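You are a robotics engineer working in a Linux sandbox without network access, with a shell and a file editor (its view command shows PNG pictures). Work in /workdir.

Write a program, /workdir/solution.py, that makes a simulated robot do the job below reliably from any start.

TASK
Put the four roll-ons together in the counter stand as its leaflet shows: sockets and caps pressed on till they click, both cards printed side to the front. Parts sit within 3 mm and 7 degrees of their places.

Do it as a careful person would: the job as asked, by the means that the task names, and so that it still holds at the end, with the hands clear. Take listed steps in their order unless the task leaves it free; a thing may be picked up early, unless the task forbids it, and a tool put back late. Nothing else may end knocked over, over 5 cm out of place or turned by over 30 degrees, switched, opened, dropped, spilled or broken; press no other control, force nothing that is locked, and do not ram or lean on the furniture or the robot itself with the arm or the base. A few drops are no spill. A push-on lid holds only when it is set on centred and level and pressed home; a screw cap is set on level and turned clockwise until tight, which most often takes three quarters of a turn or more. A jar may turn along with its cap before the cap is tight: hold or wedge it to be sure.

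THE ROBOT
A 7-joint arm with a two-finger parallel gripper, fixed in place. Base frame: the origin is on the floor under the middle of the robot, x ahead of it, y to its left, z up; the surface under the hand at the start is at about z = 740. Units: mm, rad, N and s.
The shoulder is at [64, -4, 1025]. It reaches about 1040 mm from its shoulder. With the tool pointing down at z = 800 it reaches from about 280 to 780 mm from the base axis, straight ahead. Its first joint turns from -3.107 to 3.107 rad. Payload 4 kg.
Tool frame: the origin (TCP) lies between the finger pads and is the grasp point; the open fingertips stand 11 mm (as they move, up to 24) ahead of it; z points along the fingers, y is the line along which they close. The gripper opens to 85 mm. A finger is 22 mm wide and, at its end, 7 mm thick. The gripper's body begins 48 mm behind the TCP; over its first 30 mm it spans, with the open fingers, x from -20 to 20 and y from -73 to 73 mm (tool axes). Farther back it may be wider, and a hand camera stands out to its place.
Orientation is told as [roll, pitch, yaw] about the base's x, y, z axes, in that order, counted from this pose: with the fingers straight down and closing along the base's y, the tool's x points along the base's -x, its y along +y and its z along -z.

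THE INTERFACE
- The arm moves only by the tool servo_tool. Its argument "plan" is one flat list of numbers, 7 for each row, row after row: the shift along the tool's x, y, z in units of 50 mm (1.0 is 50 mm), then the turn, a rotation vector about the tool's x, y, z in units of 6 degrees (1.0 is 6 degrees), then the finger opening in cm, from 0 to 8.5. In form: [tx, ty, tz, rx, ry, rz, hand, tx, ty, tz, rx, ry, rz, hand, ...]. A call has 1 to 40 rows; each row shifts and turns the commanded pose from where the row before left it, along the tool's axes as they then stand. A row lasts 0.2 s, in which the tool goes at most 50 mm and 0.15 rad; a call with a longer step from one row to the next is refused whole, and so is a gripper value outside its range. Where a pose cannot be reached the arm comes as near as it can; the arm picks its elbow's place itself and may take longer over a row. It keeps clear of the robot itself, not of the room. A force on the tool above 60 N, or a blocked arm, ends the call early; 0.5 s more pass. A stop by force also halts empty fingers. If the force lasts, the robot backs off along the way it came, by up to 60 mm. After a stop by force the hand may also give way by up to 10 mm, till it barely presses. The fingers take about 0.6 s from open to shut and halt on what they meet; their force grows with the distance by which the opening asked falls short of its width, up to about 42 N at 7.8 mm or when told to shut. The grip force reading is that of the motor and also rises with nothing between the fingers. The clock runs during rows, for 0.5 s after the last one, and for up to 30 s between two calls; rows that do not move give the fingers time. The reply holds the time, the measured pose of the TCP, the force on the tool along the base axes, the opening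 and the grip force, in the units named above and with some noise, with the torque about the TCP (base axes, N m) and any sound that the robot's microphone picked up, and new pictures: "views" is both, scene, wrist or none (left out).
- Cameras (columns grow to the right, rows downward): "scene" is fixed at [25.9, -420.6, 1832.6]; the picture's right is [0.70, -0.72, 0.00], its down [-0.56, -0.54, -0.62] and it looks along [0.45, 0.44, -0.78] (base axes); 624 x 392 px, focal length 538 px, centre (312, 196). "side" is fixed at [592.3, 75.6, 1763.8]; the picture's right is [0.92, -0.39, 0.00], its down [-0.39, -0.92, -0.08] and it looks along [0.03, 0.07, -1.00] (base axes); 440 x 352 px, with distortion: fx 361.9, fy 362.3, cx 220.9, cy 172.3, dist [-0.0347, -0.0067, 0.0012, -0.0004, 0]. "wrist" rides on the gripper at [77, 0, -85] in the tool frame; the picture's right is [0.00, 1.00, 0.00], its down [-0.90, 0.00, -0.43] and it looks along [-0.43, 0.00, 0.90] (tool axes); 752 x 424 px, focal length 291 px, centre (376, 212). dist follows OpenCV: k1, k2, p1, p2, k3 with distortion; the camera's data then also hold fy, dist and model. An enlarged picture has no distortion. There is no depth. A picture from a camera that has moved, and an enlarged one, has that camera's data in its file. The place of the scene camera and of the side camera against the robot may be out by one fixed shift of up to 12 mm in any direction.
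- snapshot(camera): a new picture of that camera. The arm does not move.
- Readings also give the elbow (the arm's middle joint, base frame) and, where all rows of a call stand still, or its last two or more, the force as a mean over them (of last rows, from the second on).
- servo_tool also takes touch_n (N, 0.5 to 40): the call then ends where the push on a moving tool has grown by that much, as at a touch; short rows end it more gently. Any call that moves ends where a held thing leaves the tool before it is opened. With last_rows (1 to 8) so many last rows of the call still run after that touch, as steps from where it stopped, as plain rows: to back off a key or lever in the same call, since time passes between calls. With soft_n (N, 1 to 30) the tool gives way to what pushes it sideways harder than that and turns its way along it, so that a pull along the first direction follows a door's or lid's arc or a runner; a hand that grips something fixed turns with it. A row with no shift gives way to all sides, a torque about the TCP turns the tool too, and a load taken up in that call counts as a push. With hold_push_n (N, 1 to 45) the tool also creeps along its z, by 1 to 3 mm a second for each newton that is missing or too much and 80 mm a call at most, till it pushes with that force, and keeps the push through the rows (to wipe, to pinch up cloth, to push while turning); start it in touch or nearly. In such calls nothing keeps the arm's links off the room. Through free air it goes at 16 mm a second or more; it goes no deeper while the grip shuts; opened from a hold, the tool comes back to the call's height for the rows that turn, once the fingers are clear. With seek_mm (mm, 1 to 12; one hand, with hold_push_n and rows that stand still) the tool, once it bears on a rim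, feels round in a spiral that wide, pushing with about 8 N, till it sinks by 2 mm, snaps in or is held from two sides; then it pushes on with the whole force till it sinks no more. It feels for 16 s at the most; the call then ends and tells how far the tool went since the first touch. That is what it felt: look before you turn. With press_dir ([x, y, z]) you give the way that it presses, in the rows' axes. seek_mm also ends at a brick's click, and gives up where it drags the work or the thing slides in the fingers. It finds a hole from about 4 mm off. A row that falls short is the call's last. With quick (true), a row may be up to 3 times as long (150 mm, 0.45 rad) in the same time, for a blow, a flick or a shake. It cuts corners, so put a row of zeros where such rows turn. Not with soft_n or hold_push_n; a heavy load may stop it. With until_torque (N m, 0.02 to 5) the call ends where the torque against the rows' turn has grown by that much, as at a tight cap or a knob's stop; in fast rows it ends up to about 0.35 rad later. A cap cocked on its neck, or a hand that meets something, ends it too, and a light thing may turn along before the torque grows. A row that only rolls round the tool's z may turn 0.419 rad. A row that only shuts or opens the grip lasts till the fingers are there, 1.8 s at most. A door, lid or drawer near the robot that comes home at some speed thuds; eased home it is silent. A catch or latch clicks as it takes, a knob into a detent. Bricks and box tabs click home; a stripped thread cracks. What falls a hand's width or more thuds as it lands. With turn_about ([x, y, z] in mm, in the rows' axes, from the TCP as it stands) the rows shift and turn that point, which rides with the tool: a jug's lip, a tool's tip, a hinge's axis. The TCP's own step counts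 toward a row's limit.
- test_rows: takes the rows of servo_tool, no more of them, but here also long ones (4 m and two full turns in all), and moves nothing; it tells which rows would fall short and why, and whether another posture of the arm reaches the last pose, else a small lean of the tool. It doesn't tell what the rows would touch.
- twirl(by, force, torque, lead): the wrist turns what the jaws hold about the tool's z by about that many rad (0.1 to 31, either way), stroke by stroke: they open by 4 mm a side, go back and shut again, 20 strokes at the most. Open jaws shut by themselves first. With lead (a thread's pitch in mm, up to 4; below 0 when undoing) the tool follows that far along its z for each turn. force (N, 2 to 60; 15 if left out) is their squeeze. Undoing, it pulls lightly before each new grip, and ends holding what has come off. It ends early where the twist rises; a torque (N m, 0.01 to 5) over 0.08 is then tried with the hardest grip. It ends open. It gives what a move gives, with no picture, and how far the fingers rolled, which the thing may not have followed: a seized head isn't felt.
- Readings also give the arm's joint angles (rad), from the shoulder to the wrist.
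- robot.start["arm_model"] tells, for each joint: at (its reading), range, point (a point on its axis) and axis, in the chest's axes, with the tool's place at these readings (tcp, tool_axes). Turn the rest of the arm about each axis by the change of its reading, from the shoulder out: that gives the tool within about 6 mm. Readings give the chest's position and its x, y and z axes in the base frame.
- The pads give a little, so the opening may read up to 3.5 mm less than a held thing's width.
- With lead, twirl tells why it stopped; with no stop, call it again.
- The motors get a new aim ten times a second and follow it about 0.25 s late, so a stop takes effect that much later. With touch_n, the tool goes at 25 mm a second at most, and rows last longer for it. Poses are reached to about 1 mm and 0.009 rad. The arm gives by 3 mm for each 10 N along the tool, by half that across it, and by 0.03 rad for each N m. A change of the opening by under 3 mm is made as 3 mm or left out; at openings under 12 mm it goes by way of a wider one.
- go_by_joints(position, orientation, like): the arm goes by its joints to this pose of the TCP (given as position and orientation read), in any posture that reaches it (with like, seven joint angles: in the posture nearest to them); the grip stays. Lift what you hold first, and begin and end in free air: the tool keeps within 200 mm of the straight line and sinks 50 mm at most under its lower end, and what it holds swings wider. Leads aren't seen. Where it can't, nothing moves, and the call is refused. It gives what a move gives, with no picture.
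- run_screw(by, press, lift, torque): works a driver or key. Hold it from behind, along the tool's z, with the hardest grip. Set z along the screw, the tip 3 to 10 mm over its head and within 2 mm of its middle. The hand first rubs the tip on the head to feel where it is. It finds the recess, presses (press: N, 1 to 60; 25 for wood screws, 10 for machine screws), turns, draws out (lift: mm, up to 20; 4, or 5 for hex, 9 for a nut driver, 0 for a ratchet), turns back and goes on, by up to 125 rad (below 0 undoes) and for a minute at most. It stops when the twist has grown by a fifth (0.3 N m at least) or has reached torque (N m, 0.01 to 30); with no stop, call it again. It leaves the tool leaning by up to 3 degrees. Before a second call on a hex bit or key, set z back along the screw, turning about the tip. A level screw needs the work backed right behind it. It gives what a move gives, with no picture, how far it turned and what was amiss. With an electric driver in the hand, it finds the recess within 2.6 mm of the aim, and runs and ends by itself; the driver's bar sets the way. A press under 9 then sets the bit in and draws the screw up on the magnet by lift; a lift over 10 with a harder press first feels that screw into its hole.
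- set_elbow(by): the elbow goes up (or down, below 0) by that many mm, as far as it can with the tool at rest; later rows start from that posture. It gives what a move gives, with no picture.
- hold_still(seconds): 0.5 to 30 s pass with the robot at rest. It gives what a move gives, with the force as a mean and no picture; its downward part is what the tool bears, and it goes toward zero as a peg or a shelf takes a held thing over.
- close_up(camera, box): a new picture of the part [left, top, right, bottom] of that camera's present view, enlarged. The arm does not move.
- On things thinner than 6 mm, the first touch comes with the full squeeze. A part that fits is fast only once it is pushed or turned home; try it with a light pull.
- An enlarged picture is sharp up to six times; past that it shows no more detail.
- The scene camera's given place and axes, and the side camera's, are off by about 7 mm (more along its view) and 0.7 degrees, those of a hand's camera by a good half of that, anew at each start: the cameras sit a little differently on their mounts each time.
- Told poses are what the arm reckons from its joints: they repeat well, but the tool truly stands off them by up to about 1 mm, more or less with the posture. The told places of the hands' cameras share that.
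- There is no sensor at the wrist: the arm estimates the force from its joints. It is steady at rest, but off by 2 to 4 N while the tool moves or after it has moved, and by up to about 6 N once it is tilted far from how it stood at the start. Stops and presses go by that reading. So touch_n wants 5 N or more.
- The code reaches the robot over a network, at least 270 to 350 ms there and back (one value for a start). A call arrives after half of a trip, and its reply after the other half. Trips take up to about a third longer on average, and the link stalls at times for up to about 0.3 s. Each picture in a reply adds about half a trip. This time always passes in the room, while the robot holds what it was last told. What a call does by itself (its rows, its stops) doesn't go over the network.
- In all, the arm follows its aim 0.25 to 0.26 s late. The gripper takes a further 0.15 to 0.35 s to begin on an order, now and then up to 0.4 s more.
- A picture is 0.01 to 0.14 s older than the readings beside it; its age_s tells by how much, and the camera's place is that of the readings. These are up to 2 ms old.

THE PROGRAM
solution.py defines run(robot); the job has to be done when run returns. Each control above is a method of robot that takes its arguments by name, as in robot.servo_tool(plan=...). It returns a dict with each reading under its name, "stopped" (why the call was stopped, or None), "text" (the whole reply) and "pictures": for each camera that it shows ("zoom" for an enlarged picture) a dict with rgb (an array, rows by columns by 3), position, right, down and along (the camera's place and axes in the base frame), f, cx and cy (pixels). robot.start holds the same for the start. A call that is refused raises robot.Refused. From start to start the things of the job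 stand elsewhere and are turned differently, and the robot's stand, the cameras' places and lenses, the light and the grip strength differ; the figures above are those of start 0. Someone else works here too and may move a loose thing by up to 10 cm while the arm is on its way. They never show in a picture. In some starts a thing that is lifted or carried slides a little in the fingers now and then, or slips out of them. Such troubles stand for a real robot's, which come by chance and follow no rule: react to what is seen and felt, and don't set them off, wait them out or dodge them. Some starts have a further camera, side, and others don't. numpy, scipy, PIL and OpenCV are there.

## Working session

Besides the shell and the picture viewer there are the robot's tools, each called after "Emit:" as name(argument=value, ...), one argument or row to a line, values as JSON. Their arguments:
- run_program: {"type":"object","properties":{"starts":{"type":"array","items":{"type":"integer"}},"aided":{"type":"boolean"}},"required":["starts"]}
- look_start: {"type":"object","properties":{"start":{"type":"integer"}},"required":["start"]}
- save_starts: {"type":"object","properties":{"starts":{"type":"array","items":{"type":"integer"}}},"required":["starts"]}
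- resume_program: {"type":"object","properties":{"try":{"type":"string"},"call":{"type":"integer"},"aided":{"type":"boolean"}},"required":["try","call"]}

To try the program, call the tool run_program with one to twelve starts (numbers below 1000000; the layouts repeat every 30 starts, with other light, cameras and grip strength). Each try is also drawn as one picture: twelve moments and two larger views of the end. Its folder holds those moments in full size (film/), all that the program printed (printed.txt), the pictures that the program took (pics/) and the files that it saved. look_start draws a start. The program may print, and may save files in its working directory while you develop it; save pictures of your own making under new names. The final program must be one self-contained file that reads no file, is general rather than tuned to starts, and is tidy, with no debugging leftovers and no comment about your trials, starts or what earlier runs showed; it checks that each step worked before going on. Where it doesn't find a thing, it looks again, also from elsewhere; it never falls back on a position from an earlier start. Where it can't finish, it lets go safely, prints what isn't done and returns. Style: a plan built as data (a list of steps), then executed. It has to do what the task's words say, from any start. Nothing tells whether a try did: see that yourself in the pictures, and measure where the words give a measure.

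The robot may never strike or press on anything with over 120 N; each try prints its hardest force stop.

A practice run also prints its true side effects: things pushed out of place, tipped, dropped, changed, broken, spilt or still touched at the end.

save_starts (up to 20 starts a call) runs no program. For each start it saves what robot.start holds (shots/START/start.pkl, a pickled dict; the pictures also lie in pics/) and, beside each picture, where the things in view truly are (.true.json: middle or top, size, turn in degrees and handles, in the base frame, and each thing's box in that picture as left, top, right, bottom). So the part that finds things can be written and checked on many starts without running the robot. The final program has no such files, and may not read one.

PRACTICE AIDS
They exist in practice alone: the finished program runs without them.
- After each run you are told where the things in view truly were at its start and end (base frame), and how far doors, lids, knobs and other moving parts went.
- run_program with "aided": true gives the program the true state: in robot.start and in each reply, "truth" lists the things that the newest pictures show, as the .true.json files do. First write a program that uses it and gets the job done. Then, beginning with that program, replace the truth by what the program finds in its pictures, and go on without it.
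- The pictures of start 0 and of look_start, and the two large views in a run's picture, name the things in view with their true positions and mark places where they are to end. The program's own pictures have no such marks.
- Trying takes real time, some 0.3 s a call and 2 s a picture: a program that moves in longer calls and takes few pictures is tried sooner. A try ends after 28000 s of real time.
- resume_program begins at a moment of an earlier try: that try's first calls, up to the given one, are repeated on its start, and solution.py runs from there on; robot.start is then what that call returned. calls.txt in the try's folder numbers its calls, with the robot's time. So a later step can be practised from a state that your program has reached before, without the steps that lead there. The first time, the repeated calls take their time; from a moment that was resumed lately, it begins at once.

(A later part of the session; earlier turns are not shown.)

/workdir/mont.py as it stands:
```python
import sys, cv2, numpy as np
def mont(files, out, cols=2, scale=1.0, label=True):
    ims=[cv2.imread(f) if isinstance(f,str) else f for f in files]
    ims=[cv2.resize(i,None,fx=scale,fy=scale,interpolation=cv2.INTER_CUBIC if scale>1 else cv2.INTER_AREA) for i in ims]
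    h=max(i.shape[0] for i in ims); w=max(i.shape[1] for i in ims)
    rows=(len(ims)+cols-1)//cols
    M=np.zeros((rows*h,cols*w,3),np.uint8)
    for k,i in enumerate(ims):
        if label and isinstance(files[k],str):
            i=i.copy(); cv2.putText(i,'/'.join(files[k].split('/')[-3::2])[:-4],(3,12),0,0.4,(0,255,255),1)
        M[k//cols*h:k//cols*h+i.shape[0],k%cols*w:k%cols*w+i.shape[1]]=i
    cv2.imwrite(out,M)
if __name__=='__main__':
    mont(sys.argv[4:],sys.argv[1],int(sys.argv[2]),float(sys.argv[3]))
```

Emit:
run_program(
  starts=[43,44,45,46,47,48,49,50],
)

```text
start 43: the program ran to its end; ended at 976 s after 452 calls; force stops 0; side effects: none; picture: runs/031_start43/film.png
truly, at the start (base frame, mm): wooden counter stand middle [621.0, 8.0, 756.0], turned -90.0 degrees; green well plate middle [412.0, 26.0, 748.0], turned 20.0 degrees; green header card middle [708.0, 366.0, 810.0], turned 0.0 degrees; yellow ticket middle [574.0, 363.0, 768.0], turned 0.0 degrees; brown roll-on bottle middle [461.0, 339.0, 772.0], turned -168.0 degrees; white roller ball middle [722.0, 65.0, 752.0], turned -69.0 degrees; brown roll-on bottle middle [527.0, 264.0, 772.0], turned -102.0 degrees; white roller ball middle [652.0, -234.0, 752.0], turned -62.0 degrees; brown roll-on bottle middle [315.0, 166.0, 772.0], turned -74.0 degrees; white roller ball middle [519.0, -105.0, 752.0], turned 125.0 degrees; brown roll-on bottle middle [631.0, 287.0, 772.0], turned -30.0 degrees; white roller ball middle [728.0, -86.0, 752.0], turned -26.0 degrees; white ball socket middle [485.0, 192.0, 750.0], turned -79.0 degrees; orange cap middle [484.0, -242.0, 760.0], turned -70.0 degrees; white ball socket middle [594.0, 188.0, 750.0], turned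 115.0 degrees; orange cap middle [579.0, -255.0, 760.0], turned -89.0 degrees
truly, at the end (base frame, mm): wooden counter stand middle [621.0, 8.0, 756.0], turned -90.0 degrees; green well plate middle [622.0, 8.0, 764.0], turned 90.0 degrees; green header card middle [666.0, 9.0, 818.0], turned -90.0 degrees; yellow ticket middle [575.0, 8.0, 776.0], turned -90.0 degrees; brown roll-on bottle middle [622.0, -19.0, 788.0], turned -169.0 degrees; white roller ball middle [623.0, 90.0, 831.0], turned -87.0 degrees; brown roll-on bottle middle [623.0, 36.0, 788.0], turned -102.0 degrees; white roller ball middle [623.0, 36.0, 831.0], turned -54.0 degrees; brown roll-on bottle middle [623.0, 90.0, 788.0], turned -75.0 degrees; white roller ball middle [622.0, -19.0, 831.0], turned 142.0 degrees; brown roll-on bottle middle [622.0, -73.0, 788.0], turned -30.0 degrees; white roller ball middle [622.0, -73.0, 831.0], turned -2.0 degrees; white ball socket middle [622.0, -19.0, 822.0], turned -79.0 degrees; orange cap middle [622.0, -19.0, 828.0], turned -70.0 degrees; white ball socket middle [622.0, -73.0, 822.0], turned 117.0 degrees; orange cap middle [623.0, 36.0, 828.0], turned -89.0 degrees
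All steps are done.

start 44: the program ran to its end; ended at 984 s after 451 calls; force stops 0; side effects: none; picture: runs/031_start44/film.png
truly, at the start (base frame, mm): wooden counter stand middle [673.0, 104.0, 756.0], turned -85.0 degrees; green well plate middle [419.0, 20.0, 748.0], turned -107.0 degrees; green header card middle [761.0, 460.0, 810.0], turned 6.0 degrees; yellow ticket middle [628.0, 444.0, 768.0], turned 6.0 degrees; brown roll-on bottle middle [640.0, 379.0, 772.0], turned 66.0 degrees; white roller ball middle [549.0, 32.0, 752.0], turned 48.0 degrees; brown roll-on bottle middle [406.0, 186.0, 772.0], turned 78.0 degrees; white roller ball middle [543.0, 127.0, 752.0], turned -18.0 degrees; brown roll-on bottle middle [490.0, 349.0, 772.0], turned 9.0 degrees; white roller ball middle [554.0, -237.0, 752.0], turned -91.0 degrees; brown roll-on bottle middle [850.0, 341.0, 772.0], turned -58.0 degrees; white roller ball middle [791.0, 123.0, 752.0], turned 165.0 degrees; white ball socket middle [481.0, 233.0, 750.0], turned -89.0 degrees; orange cap middle [541.0, -127.0, 760.0], turned -100.0 degrees; white ball socket middle [575.0, 282.0, 750.0], turned -87.0 degrees; orange cap middle [624.0, -156.0, 760.0], turned -77.0 degrees
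truly, at the end (base frame, mm): wooden counter stand middle [673.0, 104.0, 756.0], turned -85.0 degrees; green well plate middle [674.0, 104.0, 764.0], turned -85.0 degrees; green header card middle [718.0, 109.0, 818.0], turned -85.0 degrees; yellow ticket middle [628.0, 100.0, 776.0], turned -85.0 degrees; brown roll-on bottle middle [681.0, 22.0, 788.0], turned 70.0 degrees; white roller ball middle [676.0, 78.0, 831.0], turned 47.0 degrees; brown roll-on bottle middle [672.0, 130.0, 788.0], turned 83.0 degrees; white roller ball middle [671.0, 130.0, 831.0], turned -10.0 degrees; brown roll-on bottle middle [677.0, 77.0, 788.0], turned 14.0 degrees; white roller ball middle [682.0, 22.0, 831.0], turned -55.0 degrees; brown roll-on bottle middle [668.0, 184.0, 788.0], turned -7.0 degrees; white roller ball middle [668.0, 184.0, 831.0], turned 171.0 degrees; white ball socket middle [681.0, 22.0, 822.0], turned -79.0 degrees; orange cap middle [682.0, 23.0, 829.0], turned -95.0 degrees; white ball socket middle [672.0, 130.0, 822.0], turned -80.0 degrees; orange cap middle [672.0, 130.0, 828.0], turned -72.0 degrees
All steps are done.

start 45: the program ran to its end; ended at 1026 s after 490 calls; force stops 0; side effects: none; picture: runs/031_start45/film.png
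truly, at the start (base frame, mm): wooden counter stand middle [615.0, -30.0, 756.0], turned -90.0 degrees; green well plate middle [401.0, -9.0, 748.0], turned -39.0 degrees; green header card middle [753.0, 324.0, 810.0], turned -1.0 degrees; yellow ticket middle [619.0, 323.0, 768.0], turned -1.0 degrees; brown roll-on bottle middle [681.0, 233.0, 772.0], turned 23.0 degrees; white roller ball middle [710.0, -101.0, 752.0], turned -32.0 degrees; brown roll-on bottle middle [525.0, 275.0, 772.0], turned 9.0 degrees; white roller ball middle [732.0, -14.0, 752.0], turned 21.0 degrees; brown roll-on bottle middle [448.0, 251.0, 772.0], turned 170.0 degrees; white roller ball middle [608.0, -188.0, 752.0], turned 114.0 degrees; brown roll-on bottle middle [429.0, 184.0, 772.0], turned -121.0 degrees; white roller ball middle [483.0, -153.0, 752.0], turned 29.0 degrees; white ball socket middle [511.0, 148.0, 750.0], turned -81.0 degrees; orange cap middle [490.0, -306.0, 760.0], turned -76.0 degrees; white ball socket middle [583.0, 152.0, 750.0], turned -65.0 degrees; orange cap middle [579.0, -307.0, 760.0], turned -68.0 degrees
truly, at the end (base frame, mm): wooden counter stand middle [615.0, -30.0, 756.0], turned -90.0 degrees; green well plate middle [615.0, -30.0, 764.0], turned -90.0 degrees; green header card middle [660.0, -29.0, 818.0], turned -90.0 degrees; yellow ticket middle [570.0, -30.0, 776.0], turned -90.0 degrees; brown roll-on bottle middle [615.0, 51.0, 788.0], turned 23.0 degrees; white roller ball middle [615.0, -3.0, 831.0], turned -21.0 degrees; brown roll-on bottle middle [616.0, -58.0, 788.0], turned 9.0 degrees; white roller ball middle [614.0, 51.0, 831.0], turned 23.0 degrees; brown roll-on bottle middle [615.0, -3.0, 788.0], turned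 170.0 degrees; white roller ball middle [614.0, -112.0, 831.0], turned 101.0 degrees; brown roll-on bottle middle [614.0, -112.0, 788.0], turned -126.0 degrees; white roller ball middle [616.0, -58.0, 831.0], turned 19.0 degrees; white ball socket middle [615.0, -3.0, 822.0], turned -80.0 degrees; orange cap middle [615.0, -3.0, 828.0], turned -76.0 degrees; white ball socket middle [616.0, -58.0, 822.0], turned -65.0 degrees; orange cap middle [616.0, -58.0, 828.0], turned -68.0 degrees
socket 3: the hand did not get where it was sent (stopped in row 4: the held thing left the tool; the commanded pose is now the measured one)
All steps are done.

start 46: the program ran to its end; ended at 1001 s after 459 calls; force stops 0; side effects: none; picture: runs/031_start46/film.png
truly, at the start (base frame, mm): wooden counter stand middle [657.0, 105.0, 756.0], turned -86.0 degrees; green well plate middle [507.0, 106.0, 748.0], turned -94.0 degrees; green header card middle [677.0, 493.0, 810.0], turned 6.0 degrees; yellow ticket middle [544.0, 478.0, 768.0], turned 6.0 degrees; brown roll-on bottle middle [586.0, 375.0, 772.0], turned 46.0 degrees; white roller ball middle [380.0, -153.0, 752.0], turned 24.0 degrees; brown roll-on bottle middle [781.0, 225.0, 772.0], turned 97.0 degrees; white roller ball middle [504.0, -195.0, 752.0], turned -89.0 degrees; brown roll-on bottle middle [425.0, 282.0, 772.0], turned 176.0 degrees; white roller ball middle [756.0, 30.0, 752.0], turned -101.0 degrees; brown roll-on bottle middle [709.0, 411.0, 772.0], turned -57.0 degrees; white roller ball middle [875.0, -190.0, 752.0], turned 162.0 degrees; white ball socket middle [543.0, 277.0, 750.0], turned -79.0 degrees; orange cap middle [566.0, -139.0, 760.0], turned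 175.0 degrees; white ball socket middle [631.0, 281.0, 750.0], turned -88.0 degrees; orange cap middle [633.0, -165.0, 760.0], turned -87.0 degrees
truly, at the end (base frame, mm): wooden counter stand middle [657.0, 105.0, 756.0], turned -86.0 degrees; green well plate middle [657.0, 106.0, 764.0], turned -86.0 degrees; green header card middle [702.0, 110.0, 818.0], turned -85.0 degrees; yellow ticket middle [611.0, 102.0, 776.0], turned -86.0 degrees; brown roll-on bottle middle [660.0, 79.0, 788.0], turned 50.0 degrees; white roller ball middle [655.0, 134.0, 831.0], turned 32.0 degrees; brown roll-on bottle middle [652.0, 187.0, 788.0], turned 56.0 degrees; white roller ball middle [659.0, 79.0, 831.0], turned -85.0 degrees; brown roll-on bottle middle [655.0, 133.0, 788.0], turned -179.0 degrees; white roller ball middle [663.0, 24.0, 831.0], turned -81.0 degrees; brown roll-on bottle middle [663.0, 25.0, 788.0], turned -53.0 degrees; white roller ball middle [652.0, 188.0, 831.0], turned 132.0 degrees; white ball socket middle [660.0, 79.0, 822.0], turned -76.0 degrees; orange cap middle [655.0, 133.0, 828.0], turned -180.0 degrees; white ball socket middle [655.0, 133.0, 822.0], turned -83.0 degrees; orange cap middle [663.0, 25.0, 829.0], turned -83.0 degrees
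All steps are done.

start 47: the program ran to its end; ended at 1404 s after 615 calls; force stops 0; side effects: none; picture: runs/031_start47/film.png
truly, at the start (base frame, mm): wooden counter stand middle [601.0, 151.0, 756.0], turned -88.0 degrees; green well plate middle [409.0, 418.0, 748.0], turned 0.0 degrees; green header card middle [649.0, 510.0, 810.0], turned -2.0 degrees; yellow ticket middle [515.0, 511.0, 768.0], turned -2.0 degrees; brown roll-on bottle middle [410.0, 202.0, 772.0], turned 22.0 degrees; white roller ball middle [508.0, 152.0, 752.0], turned -108.0 degrees; brown roll-on bottle middle [355.0, 513.0, 772.0], turned 100.0 degrees; white roller ball middle [711.0, 183.0, 752.0], turned -23.0 degrees; brown roll-on bottle middle [694.0, 410.0, 772.0], turned 90.0 degrees; white roller ball middle [700.0, -151.0, 752.0], turned 3.0 degrees; brown roll-on bottle middle [721.0, 84.0, 772.0], turned 147.0 degrees; white roller ball middle [893.0, -117.0, 752.0], turned 119.0 degrees; white ball socket middle [448.0, 271.0, 750.0], turned -135.0 degrees; orange cap middle [429.0, -3.0, 760.0], turned -76.0 degrees; white ball socket middle [460.0, 348.0, 750.0], turned -104.0 degrees; orange cap middle [485.0, -117.0, 760.0], turned -69.0 degrees
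truly, at the end (base frame, mm): wooden counter stand middle [601.0, 151.0, 756.0], turned -88.0 degrees; green well plate middle [602.0, 151.0, 764.0], turned -88.0 degrees; green header card middle [646.0, 154.0, 818.0], turned -88.0 degrees; yellow ticket middle [556.0, 149.0, 776.0], turned -88.0 degrees; brown roll-on bottle middle [602.0, 178.0, 788.0], turned 25.0 degrees; white roller ball middle [602.0, 178.0, 831.0], turned -92.0 degrees; brown roll-on bottle middle [600.0, 233.0, 788.0], turned 42.0 degrees; white roller ball middle [600.0, 233.0, 831.0], turned -22.0 degrees; brown roll-on bottle middle [603.0, 123.0, 788.0], turned 91.0 degrees; white roller ball middle [603.0, 124.0, 831.0], turned 10.0 degrees; brown roll-on bottle middle [605.0, 71.0, 788.0], turned 179.0 degrees; white roller ball middle [606.0, 71.0, 831.0], turned 163.0 degrees; white ball socket middle [603.0, 123.0, 822.0], turned -133.0 degrees; orange cap middle [605.0, 71.0, 828.0], turned -8.0 degrees; white ball socket middle [600.0, 233.0, 822.0], turned -104.0 degrees; orange cap middle [602.0, 178.0, 828.0], turned -67.0 degrees
socket 4: the hand did not get where it was sent (stopped in row 5: the held thing left the tool; the commanded pose is now the measured one)
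cap 4: the hand did not get where it was sent (stopped in row 10: the held thing left the tool; the commanded pose is now the measured one)
cap 4: the hand did not get where it was sent (stopped in row 6: the held thing left the tool; the commanded pose is now the measured one)
All steps are done.

start 48: the program ran to its end; ended at 993 s after 470 calls; force stops 0; side effects: none; picture: runs/031_start48/film.png
truly, at the start (base frame, mm): wooden counter stand middle [625.0, 96.0, 756.0], turned -88.0 degrees; green well plate middle [331.0, 175.0, 748.0], turned -71.0 degrees; green header card middle [733.0, 420.0, 810.0], turned -2.0 degrees; yellow ticket middle [599.0, 421.0, 768.0], turned -2.0 degrees; brown roll-on bottle middle [472.0, 81.0, 772.0], turned 169.0 degrees; white roller ball middle [630.0, -67.0, 752.0], turned 76.0 degrees; brown roll-on bottle middle [559.0, 319.0, 772.0], turned 27.0 degrees; white roller ball middle [523.0, 186.0, 752.0], turned -47.0 degrees; brown roll-on bottle middle [678.0, 331.0, 772.0], turned 66.0 degrees; white roller ball middle [720.0, 144.0, 752.0], turned -156.0 degrees; brown roll-on bottle middle [730.0, 77.0, 772.0], turned -151.0 degrees; white roller ball middle [733.0, -34.0, 752.0], turned 149.0 degrees; white ball socket middle [434.0, 256.0, 750.0], turned -120.0 degrees; orange cap middle [373.0, -182.0, 760.0], turned -11.0 degrees; white ball socket middle [564.0, 262.0, 750.0], turned -83.0 degrees; orange cap middle [572.0, -214.0, 760.0], turned -111.0 degrees
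truly, at the end (base frame, mm): wooden counter stand middle [625.0, 96.0, 756.0], turned -88.0 degrees; green well plate middle [625.0, 96.0, 764.0], turned -88.0 degrees; green header card middle [670.0, 98.0, 818.0], turned -88.0 degrees; yellow ticket middle [580.0, 95.0, 776.0], turned -88.0 degrees; brown roll-on bottle middle [626.0, 69.0, 788.0], turned 170.0 degrees; white roller ball middle [626.0, 68.0, 831.0], turned 61.0 degrees; brown roll-on bottle middle [624.0, 124.0, 788.0], turned 29.0 degrees; white roller ball middle [625.0, 124.0, 831.0], turned -40.0 degrees; brown roll-on bottle middle [628.0, 16.0, 788.0], turned 68.0 degrees; white roller ball middle [623.0, 178.0, 831.0], turned -173.0 degrees; brown roll-on bottle middle [622.0, 178.0, 788.0], turned 166.0 degrees; white roller ball middle [627.0, 16.0, 831.0], turned 170.0 degrees; white ball socket middle [626.0, 69.0, 822.0], turned -118.0 degrees; orange cap middle [626.0, 69.0, 828.0], turned -10.0 degrees; white ball socket middle [628.0, 16.0, 822.0], turned -82.0 degrees; orange cap middle [624.0, 124.0, 828.0], turned -109.0 degrees
All steps are done.

start 49: the program ran to its end; ended at 934 s after 456 calls; force stops 0; side effects: none; picture: runs/031_start49/film.png
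truly, at the start (base frame, mm): wooden counter stand middle [615.0, -30.0, 756.0], turned -90.0 degrees; green well plate middle [418.0, -23.0, 748.0], turned -24.0 degrees; green header card middle [673.0, 319.0, 810.0], turned -10.0 degrees; yellow ticket middle [540.0, 340.0, 768.0], turned -10.0 degrees; brown roll-on bottle middle [379.0, 266.0, 772.0], turned 44.0 degrees; white roller ball middle [489.0, -138.0, 752.0], turned 142.0 degrees; brown roll-on bottle middle [493.0, 232.0, 772.0], turned -3.0 degrees; white roller ball middle [506.0, -396.0, 752.0], turned -43.0 degrees; brown roll-on bottle middle [607.0, 241.0, 772.0], turned 95.0 degrees; white roller ball middle [657.0, -187.0, 752.0], turned 55.0 degrees; brown roll-on bottle middle [714.0, 30.0, 772.0], turned 82.0 degrees; white roller ball middle [353.0, -133.0, 752.0], turned -130.0 degrees; white ball socket middle [493.0, 160.0, 750.0], turned -91.0 degrees; orange cap middle [391.0, -272.0, 760.0], turned -119.0 degrees; white ball socket middle [430.0, 135.0, 750.0], turned 30.0 degrees; orange cap middle [539.0, -334.0, 760.0], turned -68.0 degrees
truly, at the end (base frame, mm): wooden counter stand middle [615.0, -30.0, 756.0], turned -90.0 degrees; green well plate middle [616.0, -30.0, 764.0], turned -90.0 degrees; green header card middle [660.0, -29.0, 818.0], turned -90.0 degrees; yellow ticket middle [570.0, -30.0, 776.0], turned -90.0 degrees; brown roll-on bottle middle [616.0, -58.0, 788.0], turned 44.0 degrees; white roller ball middle [616.0, -58.0, 831.0], turned 139.0 degrees; brown roll-on bottle middle [617.0, -112.0, 788.0], turned -3.0 degrees; brown roll-on bottle middle [616.0, -3.0, 788.0], turned 95.0 degrees; white roller ball middle [616.0, 51.0, 831.0],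 turned 57.0 degrees; brown roll-on bottle middle [616.0, 51.0, 788.0], turned 52.0 degrees; white roller ball middle [616.0, -2.0, 831.0], turned -125.0 degrees; white ball socket middle [616.0, -3.0, 822.0], turned -90.0 degrees; orange cap middle [616.0, -58.0, 828.0], turned -120.0 degrees; white ball socket middle [616.0, -58.0, 822.0], turned 30.0 degrees; orange cap middle [616.0, -3.0, 828.0], turned -68.0 degrees; white ball socket middle [617.0, -112.0, 822.0], turned -21.0 degrees
All steps are done.

start 50: the program ran to its end; ended at 976 s after 455 calls; force stops 0; side effects: none; picture: runs/031_start50/film.png
truly, at the start (base frame, mm): wooden counter stand middle [610.0, 47.0, 756.0], turned -96.0 degrees; green well plate middle [492.0, 31.0, 748.0], turned -90.0 degrees; green header card middle [653.0, 379.0, 810.0], turned -3.0 degrees; yellow ticket middle [519.0, 383.0, 768.0], turned -3.0 degrees; brown roll-on bottle middle [408.0, 213.0, 772.0], turned -13.0 degrees; white roller ball middle [389.0, -9.0, 752.0], turned -171.0 degrees; brown roll-on bottle middle [538.0, 312.0, 772.0], turned 20.0 degrees; white roller ball middle [399.0, -133.0, 752.0], turned 151.0 degrees; brown roll-on bottle middle [627.0, 268.0, 772.0], turned 42.0 degrees; white roller ball middle [893.0, -268.0, 752.0], turned 15.0 degrees; brown roll-on bottle middle [723.0, 156.0, 772.0], turned 66.0 degrees; white roller ball middle [717.0, 49.0, 752.0], turned 21.0 degrees; white ball socket middle [513.0, 226.0, 750.0], turned -98.0 degrees; orange cap middle [477.0, -276.0, 760.0], turned 155.0 degrees; white ball socket middle [568.0, 223.0, 750.0], turned -94.0 degrees; orange cap middle [563.0, -271.0, 760.0], turned -58.0 degrees
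truly, at the end (base frame, mm): wooden counter stand middle [610.0, 47.0, 756.0], turned -96.0 degrees; green well plate middle [611.0, 47.0, 764.0], turned -96.0 degrees; green header card middle [655.0, 43.0, 818.0], turned -96.0 degrees; yellow ticket middle [565.0, 52.0, 776.0], turned -96.0 degrees; brown roll-on bottle middle [609.0, 20.0, 788.0], turned -19.0 degrees; white roller ball middle [609.0, 20.0, 831.0], turned -162.0 degrees; brown roll-on bottle middle [604.0, -33.0, 788.0], turned 16.0 degrees; white roller ball middle [615.0, 74.0, 831.0], turned 147.0 degrees; brown roll-on bottle middle [615.0, 74.0, 788.0], turned 36.0 degrees; white roller ball middle [620.0, 128.0, 831.0], turned -34.0 degrees; brown roll-on bottle middle [620.0, 128.0, 788.0], turned 31.0 degrees; white roller ball middle [604.0, -33.0, 831.0], turned 32.0 degrees; white ball socket middle [604.0, -33.0, 822.0], turned -88.0 degrees; orange cap middle [609.0, 20.0, 828.0], turned 150.0 degrees; white ball socket middle [620.0, 128.0, 822.0], turned -100.0 degrees; orange cap middle [615.0, 74.0, 828.0], turned -64.0 degrees
All steps are done.
```

```bash
cd /workdir; python3 dev/digest.py 031 | tr -d "'"; grep -A45 "==== ball 1" runs/031_start49/notes.txt | cut -c1-150; ls runs/031_start49
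```

```text
031_start43 real 952 cpu 127 press {26: 4, 20: 4} gaps {headercard: [0.8], ticket: [0.0]} tops {headercard: [-0.0, -0.2], ticket: [0.2, 0.6]}
    
031_start44 real 963 cpu 117 press {26: 4, 20: 3} gaps {headercard: [2.1], ticket: [-0.1]} tops {headercard: [0.1, -0.1], ticket: [0.7, 0.5]}
    123:bottle4 seated 0.5
031_start45 real 1046 cpu 156 press {26: 4, 20: 2} gaps {headercard: [1.0], ticket: [-0.3]} tops {headercard: [-0.1, -0.3], ticket: [0.8, 0.6]}
    153:socket3 {stopped: stopped in row 4: the held thing left the tool; the commanded pose is now the measured one}; 153:socket3 TROUBLE the hand did not get where it was sent (stopped in row 4: the held thing left the tool; the commanded pose is now the measured one)
031_start46 real 934 cpu 95 press {26: 4, 20: 1} gaps {headercard: [-1.1], ticket: [0.3]} tops {headercard: [0.1, -0.2], ticket: [-4.5, 0.8, 0.6]}
    29:lookinground travel 41.7; 32:lookinground travel 71.3; 35:lookinground travel 62.6
031_start47 real 1364 cpu 242 press {26: 4, 20: 4} gaps {headercard: [-1.7], ticket: [-0.2]} tops {headercard: [-0.2, -0.4], ticket: [0.7, 0.7]}
    32:lookinground travel 43.0; 166:socket3 {stopped: stopped in row 4: the held thing left the tool; the commanded pose is now the measured one}; 199:socket4 {stopped: stopped in row 5: the held thing left the tool; the commanded pose is now the measured one}; 199:socket4 TROUBLE the hand did not get where it was sent (stopped in row 5: the held thing left the tool; the commanded pose is now the measured one); 404:cap4 {heard: thud, stopped: stopped in row 10: the held thing left the tool; the commanded pose is now the m; 404:cap4 TROUBLE the hand did not get where it was sent (stopped in row 10: the held thing left the tool; the commanded pose is now the measured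 one); 442:cap4#1 choose 40.8; 452:cap4#1 {stopped: stopped in row 6: the held thing left the tool; the commanded pose is now the measured one}; 452:cap4#1 TROUBLE the hand did not get where it was sent (stopped in row 6: the held thing left the tool; the commanded pose is now the measured one)
031_start48 real 976 cpu 125 press {26: 4, 20: 4} gaps {headercard: [1.7], ticket: [-0.4]} tops {headercard: [-0.1, -0.5], ticket: [0.8, 1.0]}
    
031_start49 real 925 cpu 97 press {26: 4, 20: 4} gaps {headercard: [3.8], ticket: [-0.4]} tops {headercard: [-0.5, -0.5], ticket: [0.9, 0.7]}
    146:socket2 {stopped: stopped in row 2: the held thing left the tool; the commanded pose is now the measured one}; 214:socket4 {stopped: stopped in row 3: the held thing left the tool; the commanded pose is now the measured one}
031_start50 real 1010 cpu 133 press {26: 4, 20: 4} gaps {headercard: [2.9], ticket: [-0.3]} tops {headercard: [0.1, -0.6], ticket: [0.7, 0.8]}
    
 249 ==== ball 1 0
 249 choose 0.7 [ 506.1 -396.2  739.3] [-345.     9.7    2.6] 25 0
 250 travel 0.0 5 [ 503.9 -396.8  803.4] [-345.     9.7    2.6]
 253 found 1.0 156 [0.4 0.3 1.1]
 257 grip 0.61 71 [-0.3  0.2  0.4] [-0. -0.  0.]
 257 travel 0.0 5 [ 614.4 -113.5  885.7] [-300.     5.     8.6]
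 259 stand 0.97 194 [0.6 0.2]
 260 grip 0.72 68 [-0.   0.2 -0.1] [-0. -0.  0.]
 262 gap 5.3 [-0.7 -0.4]
 265 seated 0.67 175 [ 0.3 -0.3  0.5] [ 0.  0. -0.]
 265 ball light 1 1.33
 265 ==== ball 4 0
 265 choose 4.7 [ 657.1 -187.3  740.3] [-90.   0.  10.] 25 0
 266 travel 0.4 5 [ 657.1 -189.6  804.4] [-90.   0.  10.]
 270 found 1.0 156 [0.3 0.1 0.8]
 274 grip 0.75 69 [ 0.1 -0.4  0.3] [0. 0. 0.]
 274 travel 0.5 5 [616.1  48.2 886. ] [-89.9  -0.1   9.9]
 276 stand 0.96 107 [-1.  -0.1]
 277 grip 0.58 69 [ 0.1 -0.4  0.3] [0. 0. 0.]
 279 gap 5.0 [0.2 0.5]
 282 seated 0.8 191 [ 0.3 -0.6  0.3] [ 0.  0. -0.]
 282 ball light 1 1.26
 282 ==== cap 2 0
 282 choose 0.0 [ 391.7 -272.4  740.5] [-300.    0.    0.] 36.5 0
 283 travel 0.0 5 [ 391.7 -272.4  815.1] [-300.    0.    0.]
 287 found 0.98 290 [-0.4 -0.9  0. ]
 291 grip 0.71 148 [-0.7 -0.3  1.2] [-0.4 -0.4 -0. ]
 291 travel 0.1 5 [616.2 -57.4 890.1] [-299.8    0.    -0.5]
 293 stand 0.96 185 [ 0.8 -0.1]
 294 grip 0.62 148 [-0.7 -0.3  1.3] [-0.4 -0.5 -0. ]
 296 gap -0.2 [0.  0.2]
 299 seated 0.88 144 [-0.6 -0.8  1.6] [0. 0. 0.]
 300 travel 1.5 5 [615.9 -58.7 882.2] [-300.    0.    0.]
 302 top [ 0.  -0.3  1.4]
 303 press 20 ['snap']
 305 ==== cap 3 0
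 305 choose 0.0 [ 539.2 -333.4  740.5] [-300.    0.    0.] 36.5 0
 306 travel 0.0 5 [ 539.2 -333.4  815.1] [-300.    0.    0.]
 309 found 0.99 288 [-0.3 -1.1  0. ]
 313 grip 0.7 148 [-0.4  0.   1.2] [-0.1 -0.4  0. ]
 313 travel 0.5 5 [615.9  -3.2 889.8] [-300.2   -0.    -0.2]
 315 stand 0.98 168 [-0.4  0.1]
 316 grip 0.65 147 [-0.5  0.   1.4] [-0.1 -0.4 -0. ]
 318 gap -0.1 [0.4 0.2]
 321 seated 0.86 145 [-0.1 -0.8  1.6] [0. 0. 0.]
 322 travel 1.5 5 [615.8  -3.6 882.2] [-300.    0.    0.]
calls.pkl
calls.txt
film
film.png
notes.txt
pics
printed.txt
solution.py
```

View /workdir/runs/031_start49/film.png

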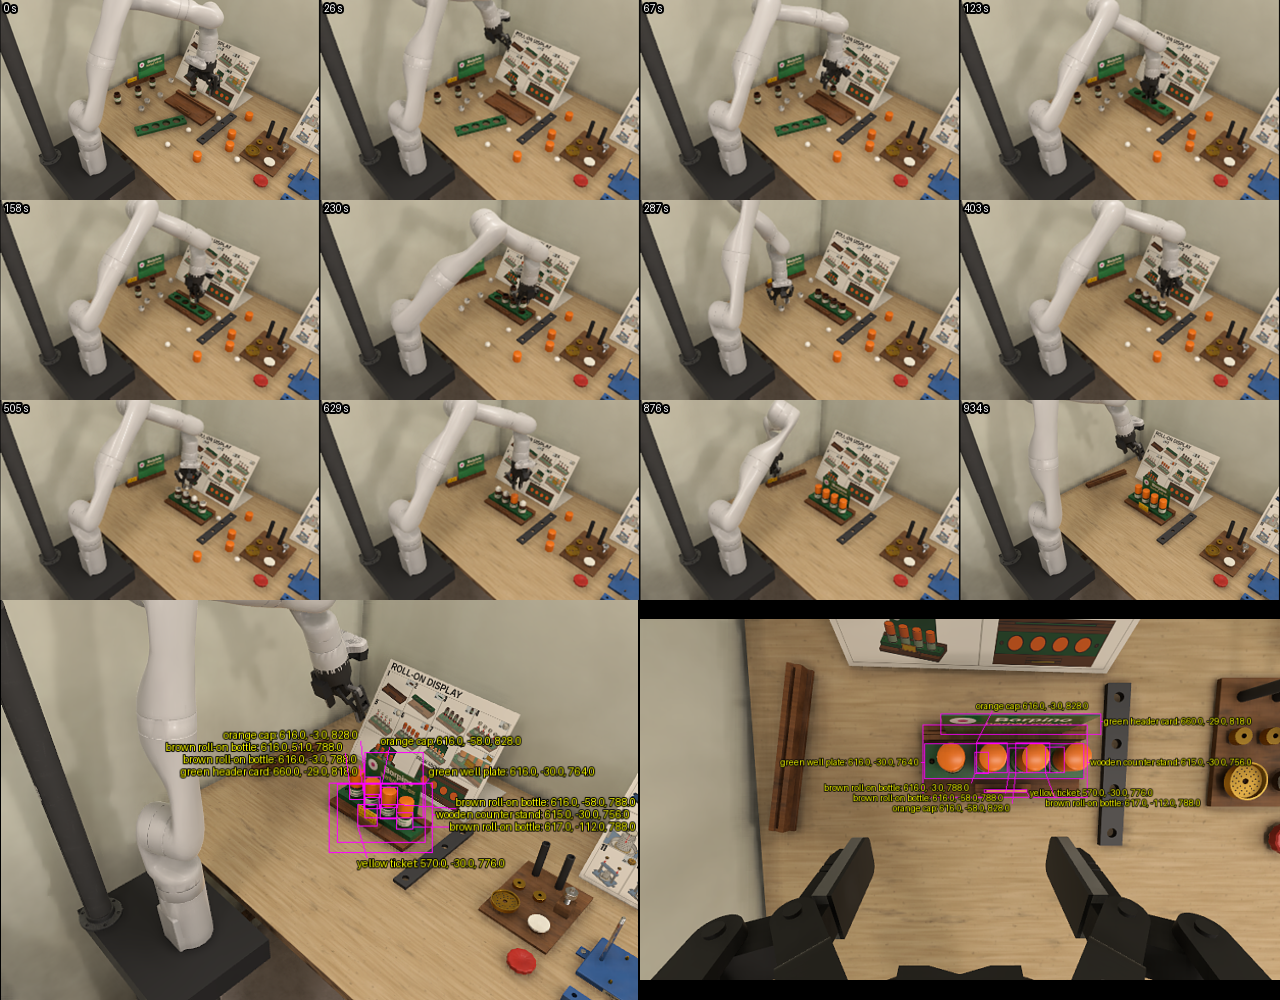

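```bash
cd /workdir; grep -A13 "==== cap 1" runs/031_start49/notes.txt | cut -c1-150; cd dev; cat show.py; python3 show.py 2 0.8 031_start49:265,334,335,336 
```

```text
 327 ==== cap 1 0
 327 choose 0.0 [ 606.5 -298.2  740.5] [-105.   -0.   -0.] 36.5 0
 328 travel 0.0 5 [ 606.5 -298.2  815.1] [-105.   -0.   -0.]
 332 found 0.97 290 [0.4 0.3 0. ]
 336 grip 0.71 148 [-0.1  0.5  0.6] [ 0.4 -0.5  0. ]
 336 travel 0.1 5 [ 616.3 -111.2  888.9] [-105.     0.6    0.6]
 338 stand 0.97 160 [0.1 0.5]
 339 grip 0.7 148 [-0.4  0.6  1.1] [ 0.3 -0.3  0. ]
 341 gap -0.1 [0.1 0.1]
 344 seated 0.92 145 [0.6 0.6 1.4] [0. 0. 0.]
 345 travel 1.5 5 [ 617.6 -110.4  882.2] [-105.   -0.   -0.]
 347 top [0.6 0.2 1.7]
 348 press 20 ['snap']
 350 ==== cap 4 0
"""show.py cols scale run:call,call ... -> v/a.png"""
from core import *
import subprocess
fs=[]
for a in sys.argv[3:]:
    run,cs=a.split(':'); V,_=loadrun(run)
    for c in cs.split(','):
        k=max(k for k in V if k<=int(c)); fs.append(V[k].file)
subprocess.run(['python3','mont.py','v/a.png',sys.argv[1],sys.argv[2],*fs],cwd='/workdir')
```

```bash
cd /workdir/dev; python3 show.py 2 0.7 031_start49:265,338,339,344 
```

```text
(no output)
```

View /workdir/v/a.png

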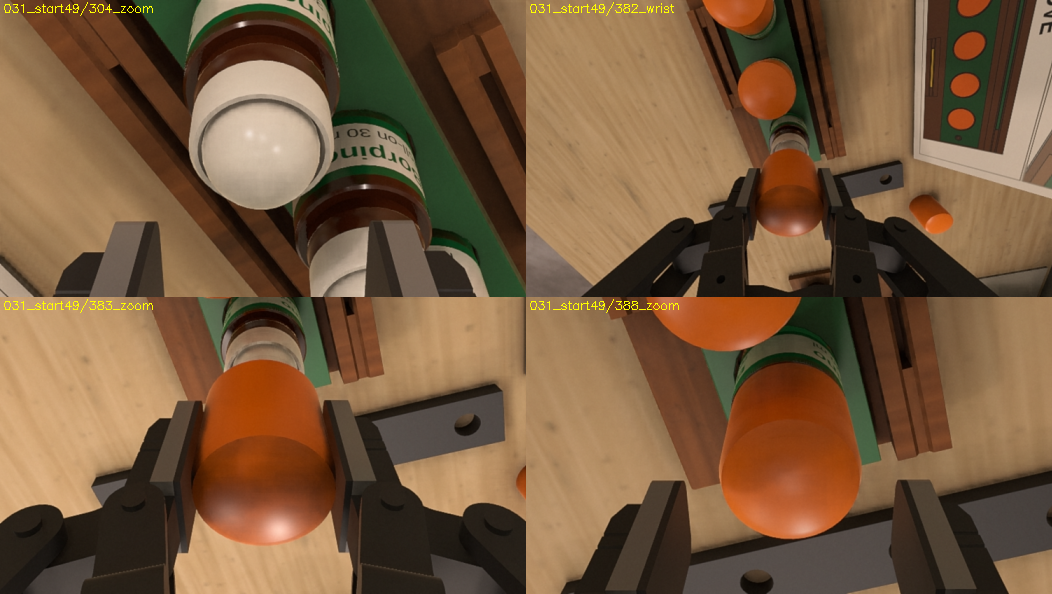

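```bash
cd /workdir; grep -A32 "==== socket 3 0" runs/031_start45/notes.txt | cut -c1-170; echo; awk '$1>=190 && $1<=250' runs/031_start47/notes.txt | cut -c1-170;  echo; awk '$1>=393 && $1<=520' runs/031_start47/notes.txt | cut -c1-170
```

```text
 144 ==== socket 3 0
 144 choose 0.0 [654.5 166.9 741.5] [-225.   -0.    0.] 30.5 0
 145 travel 0.0 5 [654.5 166.9 804.2] [-225.   -0.    0.]
 148 found 0.88 356 [0.4 0.  0. ]
 152 grip 0.55 159 [-0.1 -0.2  0.1] [-0.1 -0.1 -0. ]
 152 travel 0.0 5 [614.3  -4.2 873. ] [-224.9    0.2   -0.3]
 153    !! 327.3 [655.2, 167.1, 864.8] 0.0 {'stopped': 'stopped in row 4: the held thing left the tool; the commanded pose is now the measured one'}
 153 TROUBLE the hand did not get where it was sent (stopped in row 4: the held thing left the tool; the commanded pose is now the measured one)
 153 ==== socket 3 1
 155 travel 0.0 5 [ 550.   40. 1060.] [-180.    20.6   -0. ]
 184 follow 0.94 3089 [-0.3 -0.4]
 184 stock 12 [388.5 992.5 769.9] [('ba', 483, -153), ('ba', 608, -189), ('ba', 709, -101), ('ba', 731, -14), ('ca', 489, -306), ('ca', 578, -308), ('ca', 659, -326), ('c
 184    stray socket 0.94 [684.  180.  754.5]
 184    stray socket 0.35 [ 776.  -216.   754.5]
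 184    stray socket 0.29 [ 600.  -200.   781.5]
 184    stray socket 0.28 [ 236.  -720.   801.5]
 184    stray socket 0.28 [ 696.  -224.   753.5]
 185 travel 0.0 5 [684.9  24.1 878.7] [-163.9   19.8    5.7]
 187 travel 0.7 5 [601.7 312.4 878.7] [-163.9   19.8    5.7]
 189 travel 0.5 5 [695.5 183.3 901.4] [-163.9   -0.7   -0.2]
 191        0.91 547 3.0 [683.4 180.6 751.3] [0.01, 0.0, 1.0]
 191        0.91 547 3.0 [683.4 180.6 751.3] [0.01, 0.0, 1.0]
 191        0.91 547 3.0 [683.4 180.6 751.3] [0.01, 0.0, 1.0]
 191 choose 0.0 [510.1 147.1 741.5] [-300.    0.    0.] 30.5 0
 192 travel 0.0 5 [510.1 147.1 804.2] [-300.    0.    0.]
 196 found 0.84 356 [0.5 0.3 0. ]
 200 grip 0.63 158 [-1.  -0.6  0.4] [-0.4 -0.1 -0. ]
 200 travel 0.0 5 [613.6  -4.3 872.7] [-300.     0.1    0.1]
 202 stand 0.98 192 [-0.2  0.4]
 203 grip 0.64 158 [-1.3 -0.5 -1.1] [-0.3  0.3  0. ]
 205 gap 0.8 [0.5 0.2]
 208 seated 0.79 177 [ 0.2 -0.2  1.1] [ 0.  0. -0.]
 209 travel 1.0 5 [614.5  -3.9 867.7] [-300.    0.    0.]

 190 ==== socket 4 0
 190 choose 0.6 [716.9 253.4 740. ] [-30.    8.7  -5. ] 30.5 0
 191 travel 0.0 5 [715.2 254.4 804.3] [-30.    8.7  -5. ]
 194 found 0.89 346 [-0.  -0.3  0. ]
 198 grip 0.55 150 [0.1 0.2 0.1] [-0.4 -0.1  0.1]
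 198 travel 0.5 5 [603.8  71.2 872.6] [-42.5   7.1  -7. ]
 199    !! 447.6 [714.8, 255.3, 884.3] 0.0 {'stopped': 'stopped in row 5: the held thing left the tool; the commanded pose is now the measured one'}
 199 TROUBLE the hand did not get where it was sent (stopped in row 5: the held thing left the tool; the commanded pose is now the measured one)
 199 ==== socket 4 1
 201 travel 0.0 3 [ 550.   40. 1060.] [-180.    20.6   -0. ]
 230 follow 0.91 2863 [ 0.1 -0.3]
 230 stock 10 [589.9 993.8 769.1] [('ba', 508, 152), ('ba', 700, -151), ('ba', 711, 183), ('ba', 893, -117), ('ca', 429, -3), ('ca', 485, -117), ('ca', 646, -100), ('ca',
 230    stray socket 0.99 [716. 260. 753.]
 230    stray socket 0.37 [772. 288. 780.]
 230    stray socket 0.36 [540. -24. 752.]
 230    stray socket 0.32 [976. 464. 800.]
 230    stray socket 0.32 [928. -48. 780.]
 231 travel 0.0 5 [621.4 383.8 877.2] [-158.4   19.2    7.6]
 233 travel 0.0 5 [704.3 174.7 877.2] [-158.4   19.2    7.6]
 235 travel 0.0 5 [465.9 241.5 969.5] [-158.4   35.1   13.9]
 237        0.91 545 3.0 [717.5 260.8 750. ] [-0.0, 0.0, 1.0]
 237        0.91 545 2.9 [717.5 260.8 750. ] [-0.0, 0.0, 1.0]
 237        0.91 546 2.9 [717.5 260.8 750. ] [-0.0, 0.0, 1.0]
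 237 choose 0.6 [717.5 260.7 740. ] [-15.    9.7  -2.6] 30.5 0
 238 travel 0.0 5 [715.6 261.2 804.3] [-15.    9.7  -2.6]
 242 found 0.86 346 [ 0.1 -0.1  0. ]
 246 grip 0.52 151 [ 0.4 -0.1  0.2] [-0.  -0.2  0. ]
 246 travel 0.5 5 [603.7  70.6 872.9] [-42.8   7.3  -6.4]
 248 stand 0.99 135 [-0.1  0.1]
 249 grip 0.58 151 [ 0.5 -0.  -0. ] [-0.  -0.1  0. ]

 393 press 20 ['snap']
 395 ==== cap 4 0
 395 choose 0.1 [428.9  -3.1 740. ] [-45.   0.  -0.] 36.5 0
 396 travel 0.0 5 [428.9  -3.1 814.6] [-45.   0.  -0.]
 399 found 0.97 290 [-0.3  0.6  0. ]
 403 grip 0.72 148 [-0.4 -0.   1.1] [ 0.3 -0.4  0. ]
 403 travel 0.1 5 [604.8  70.8 890.3] [-72.7   0.    0.5]
 404    !! 874.6 [512.2, 32.2, 890.4] 0.0 {'heard': 'thud', 'stopped': 'stopped in row 10: the held thing left the tool; the commanded pose is now the measured one'}
 404 TROUBLE the hand did not get where it was sent (stopped in row 10: the held thing left the tool; the commanded pose is now the measured one)
 404 ==== cap 4 1
 406 travel 0.0 5 [ 550.   40. 1060.] [-180.    20.6   -0. ]
 435 follow 0.9 2765 [ 0.5 -0.4]
 435 stock 2 [589.9 993.4 768.6] [('he', 650, 507), ('ti', 517, 510)]
 435    stray cap 0.61 [404.  80. 752.]
 435    stray cap 0.32 [ 496. -288.  800.]
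 435    stray cap 0.32 [ 500. -256.  825.]
 435    stray cap 0.29 [ 484. -320.  752.]
 436 travel 0.3 3 [396.7 -75.7 876.2] [-166.9   20.1    4.7]
 438 travel 3.6 4 [329.9 139.8 884.3] [-166.9   11.2    2.6]
 440 travel 0.5 3 [415.7  82.7 898.9] [-166.9   -0.7   -0.2]
 442        0.77 580 2.3 [404.   79.3 761.8] [-0.01, 0.01, -1.0]
 442        0.77 579 2.3 [404.   79.3 761.8] [-0.01, 0.01, -1.0]
 442        0.77 579 2.3 [404.   79.3 761.8] [-0.01, 0.01, -1.0]
 442 choose 40.8 [404.1  79.  781.5] [-270.7   -1.1  -44.1] 36.5 0
 443 travel 0.0 5 [404.7  90.6 821.4] [-270.7   -1.1  -44.1]
 447 found 0.66 288 [-0.8 -0.7  0. ]
 451 grip 0.99 144 [ 1.9 -0.3 -1.2] [ 0. -0.  0.]
 451 travel 0.0 5 [373.8 148.5 799.6] [-239.9  -22.6   38.9]
 452    !! 1001.8 [397.5, 104.7, 821.5] 0.0 {'stopped': 'stopped in row 6: the held thing left the tool; the commanded pose is now the measured one'}
 452 TROUBLE the hand did not get where it was sent (stopped in row 6: the held thing left the tool; the commanded pose is now the measured one)
 452 ==== cap 4 2
 454 travel 0.0 5 [ 550.   40. 1060.] [-180.    20.6   -0. ]
 482 follow 0.92 2452 [-0.1  0.1]
 482 stock 2 [589.5 993.6 839.7] [('he', 650, 507), ('ti', 516, 509)]
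 482    stray cap 0.8 [344. 104. 760.]
 482    stray cap 0.33 [380.  28. 825.]
 482    stray cap 0.3 [384. 108. 825.]
 482    stray cap 0.27 [ 484. -320.  752.]
 482    stray cap 0.26 [ 500. -264.  825.]
 483 travel 0.9 3 [340.5 -57.  892.3] [-159.9   10.8    3.9]
 485 travel 0.0 3 [303.7 249.  906.9] [-159.9   -0.7   -0.3]
 487 travel 0.0 5 [ 341.   102.9 1024.4] [-159.9  -11.6   -4.3]
 489        0.65 501 1.7 [347.3 102.1 758.7] [0.95, -0.3, 0.0]
 489        0.65 501 1.7 [347.3 102.1 758.7] [0.95, -0.3, 0.0]
 489        0.61 535 1.5 [347.5 102.1 758.7] [-0.95, 0.31, -0.01]
 489 choose 0.1 [328.5 108.1 758.6] [-197.5  -42.7   13.5] 36.5 0
 490 travel 0.0 5 [360.   98.1 820.1] [-197.5  -42.7   13.5]
 494 found 0.99 288 [-0.  -0.3 -0. ]
 498 grip 0.82 79 [-0.4  0.7 -0.6] [0.  1.1 0. ]
 498 travel 0.1 5 [661.4 379.6 802.4] [-209.7   38.1  -21.6]
 501 grip 0.82 78 [-1.4  0.7  1.3] [ 0.  -0.5  0. ]
 505 travel 0.5 5 [555.4 480.4 883.4] [-148.4   17.6   10.8]
 507 travel 0.5 5 [673.2 288.7 883.4] [-148.4   17.6   10.8]
 510 travel 0.0 5 [505.3 185.6 975.6] [-148.4   32.2   19.8]
 512        0.95 438 3.0 [670.2 375.5 758.6] [-0.01, -0.0, 1.0]
 512        0.95 438 3.0 [670.2 375.5 758.6] [-0.01, -0.0, 1.0]
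 512        0.95 438 3.0 [670.2 375.5 758.6] [-0.01, -0.0, 1.0]
 512 choose 0.0 [670.3 375.6 740. ] [-285.    0.    0.] 36.5 0
 513 travel 0.0 3 [670.3 375.6 814.6] [-285.    0.    0.]
 516 found 0.98 294 [-0.3 -0.6  0. ]
 520 grip 0.66 148 [-0.4 -0.2  1. ] [-0.4 -0.3 -0. ]
 520 travel 0.9 3 [604.2  70.4 889.6] [-282.7    0.3   -0.5]
```

```bash
cd /workdir; for d in runs/0*; do [ -f $d/notes.txt ] || continue; grep -q SLIPS $d/notes.txt && continue; awk -v d=$d '$2=="===="{s=$3" "$4} /left the tool/ && $2=="!!" {w=$7; if (w+0<15) print d, $1, s, w, ($0~/thud/?"thud":"")}' $d/notes.txt; done; ls -d runs/0* | wc -l
```

```text
runs/016_start3 50 bottle 2 12.5 
runs/016_start6 173 socket 1 0.0 thud
runs/020_start9 50 plate 0 0.0 
runs/021_start22 68  0.0 
runs/029_start21 790  0.0 
runs/029_start21 864  0.0 
runs/029_start21 950  0.0 
runs/031_start45 153 socket 3 0.0 
runs/031_start47 199 socket 4 0.0 
runs/031_start47 404 cap 4 0.0 thud
runs/031_start47 452 cap 4 0.0 
87
```

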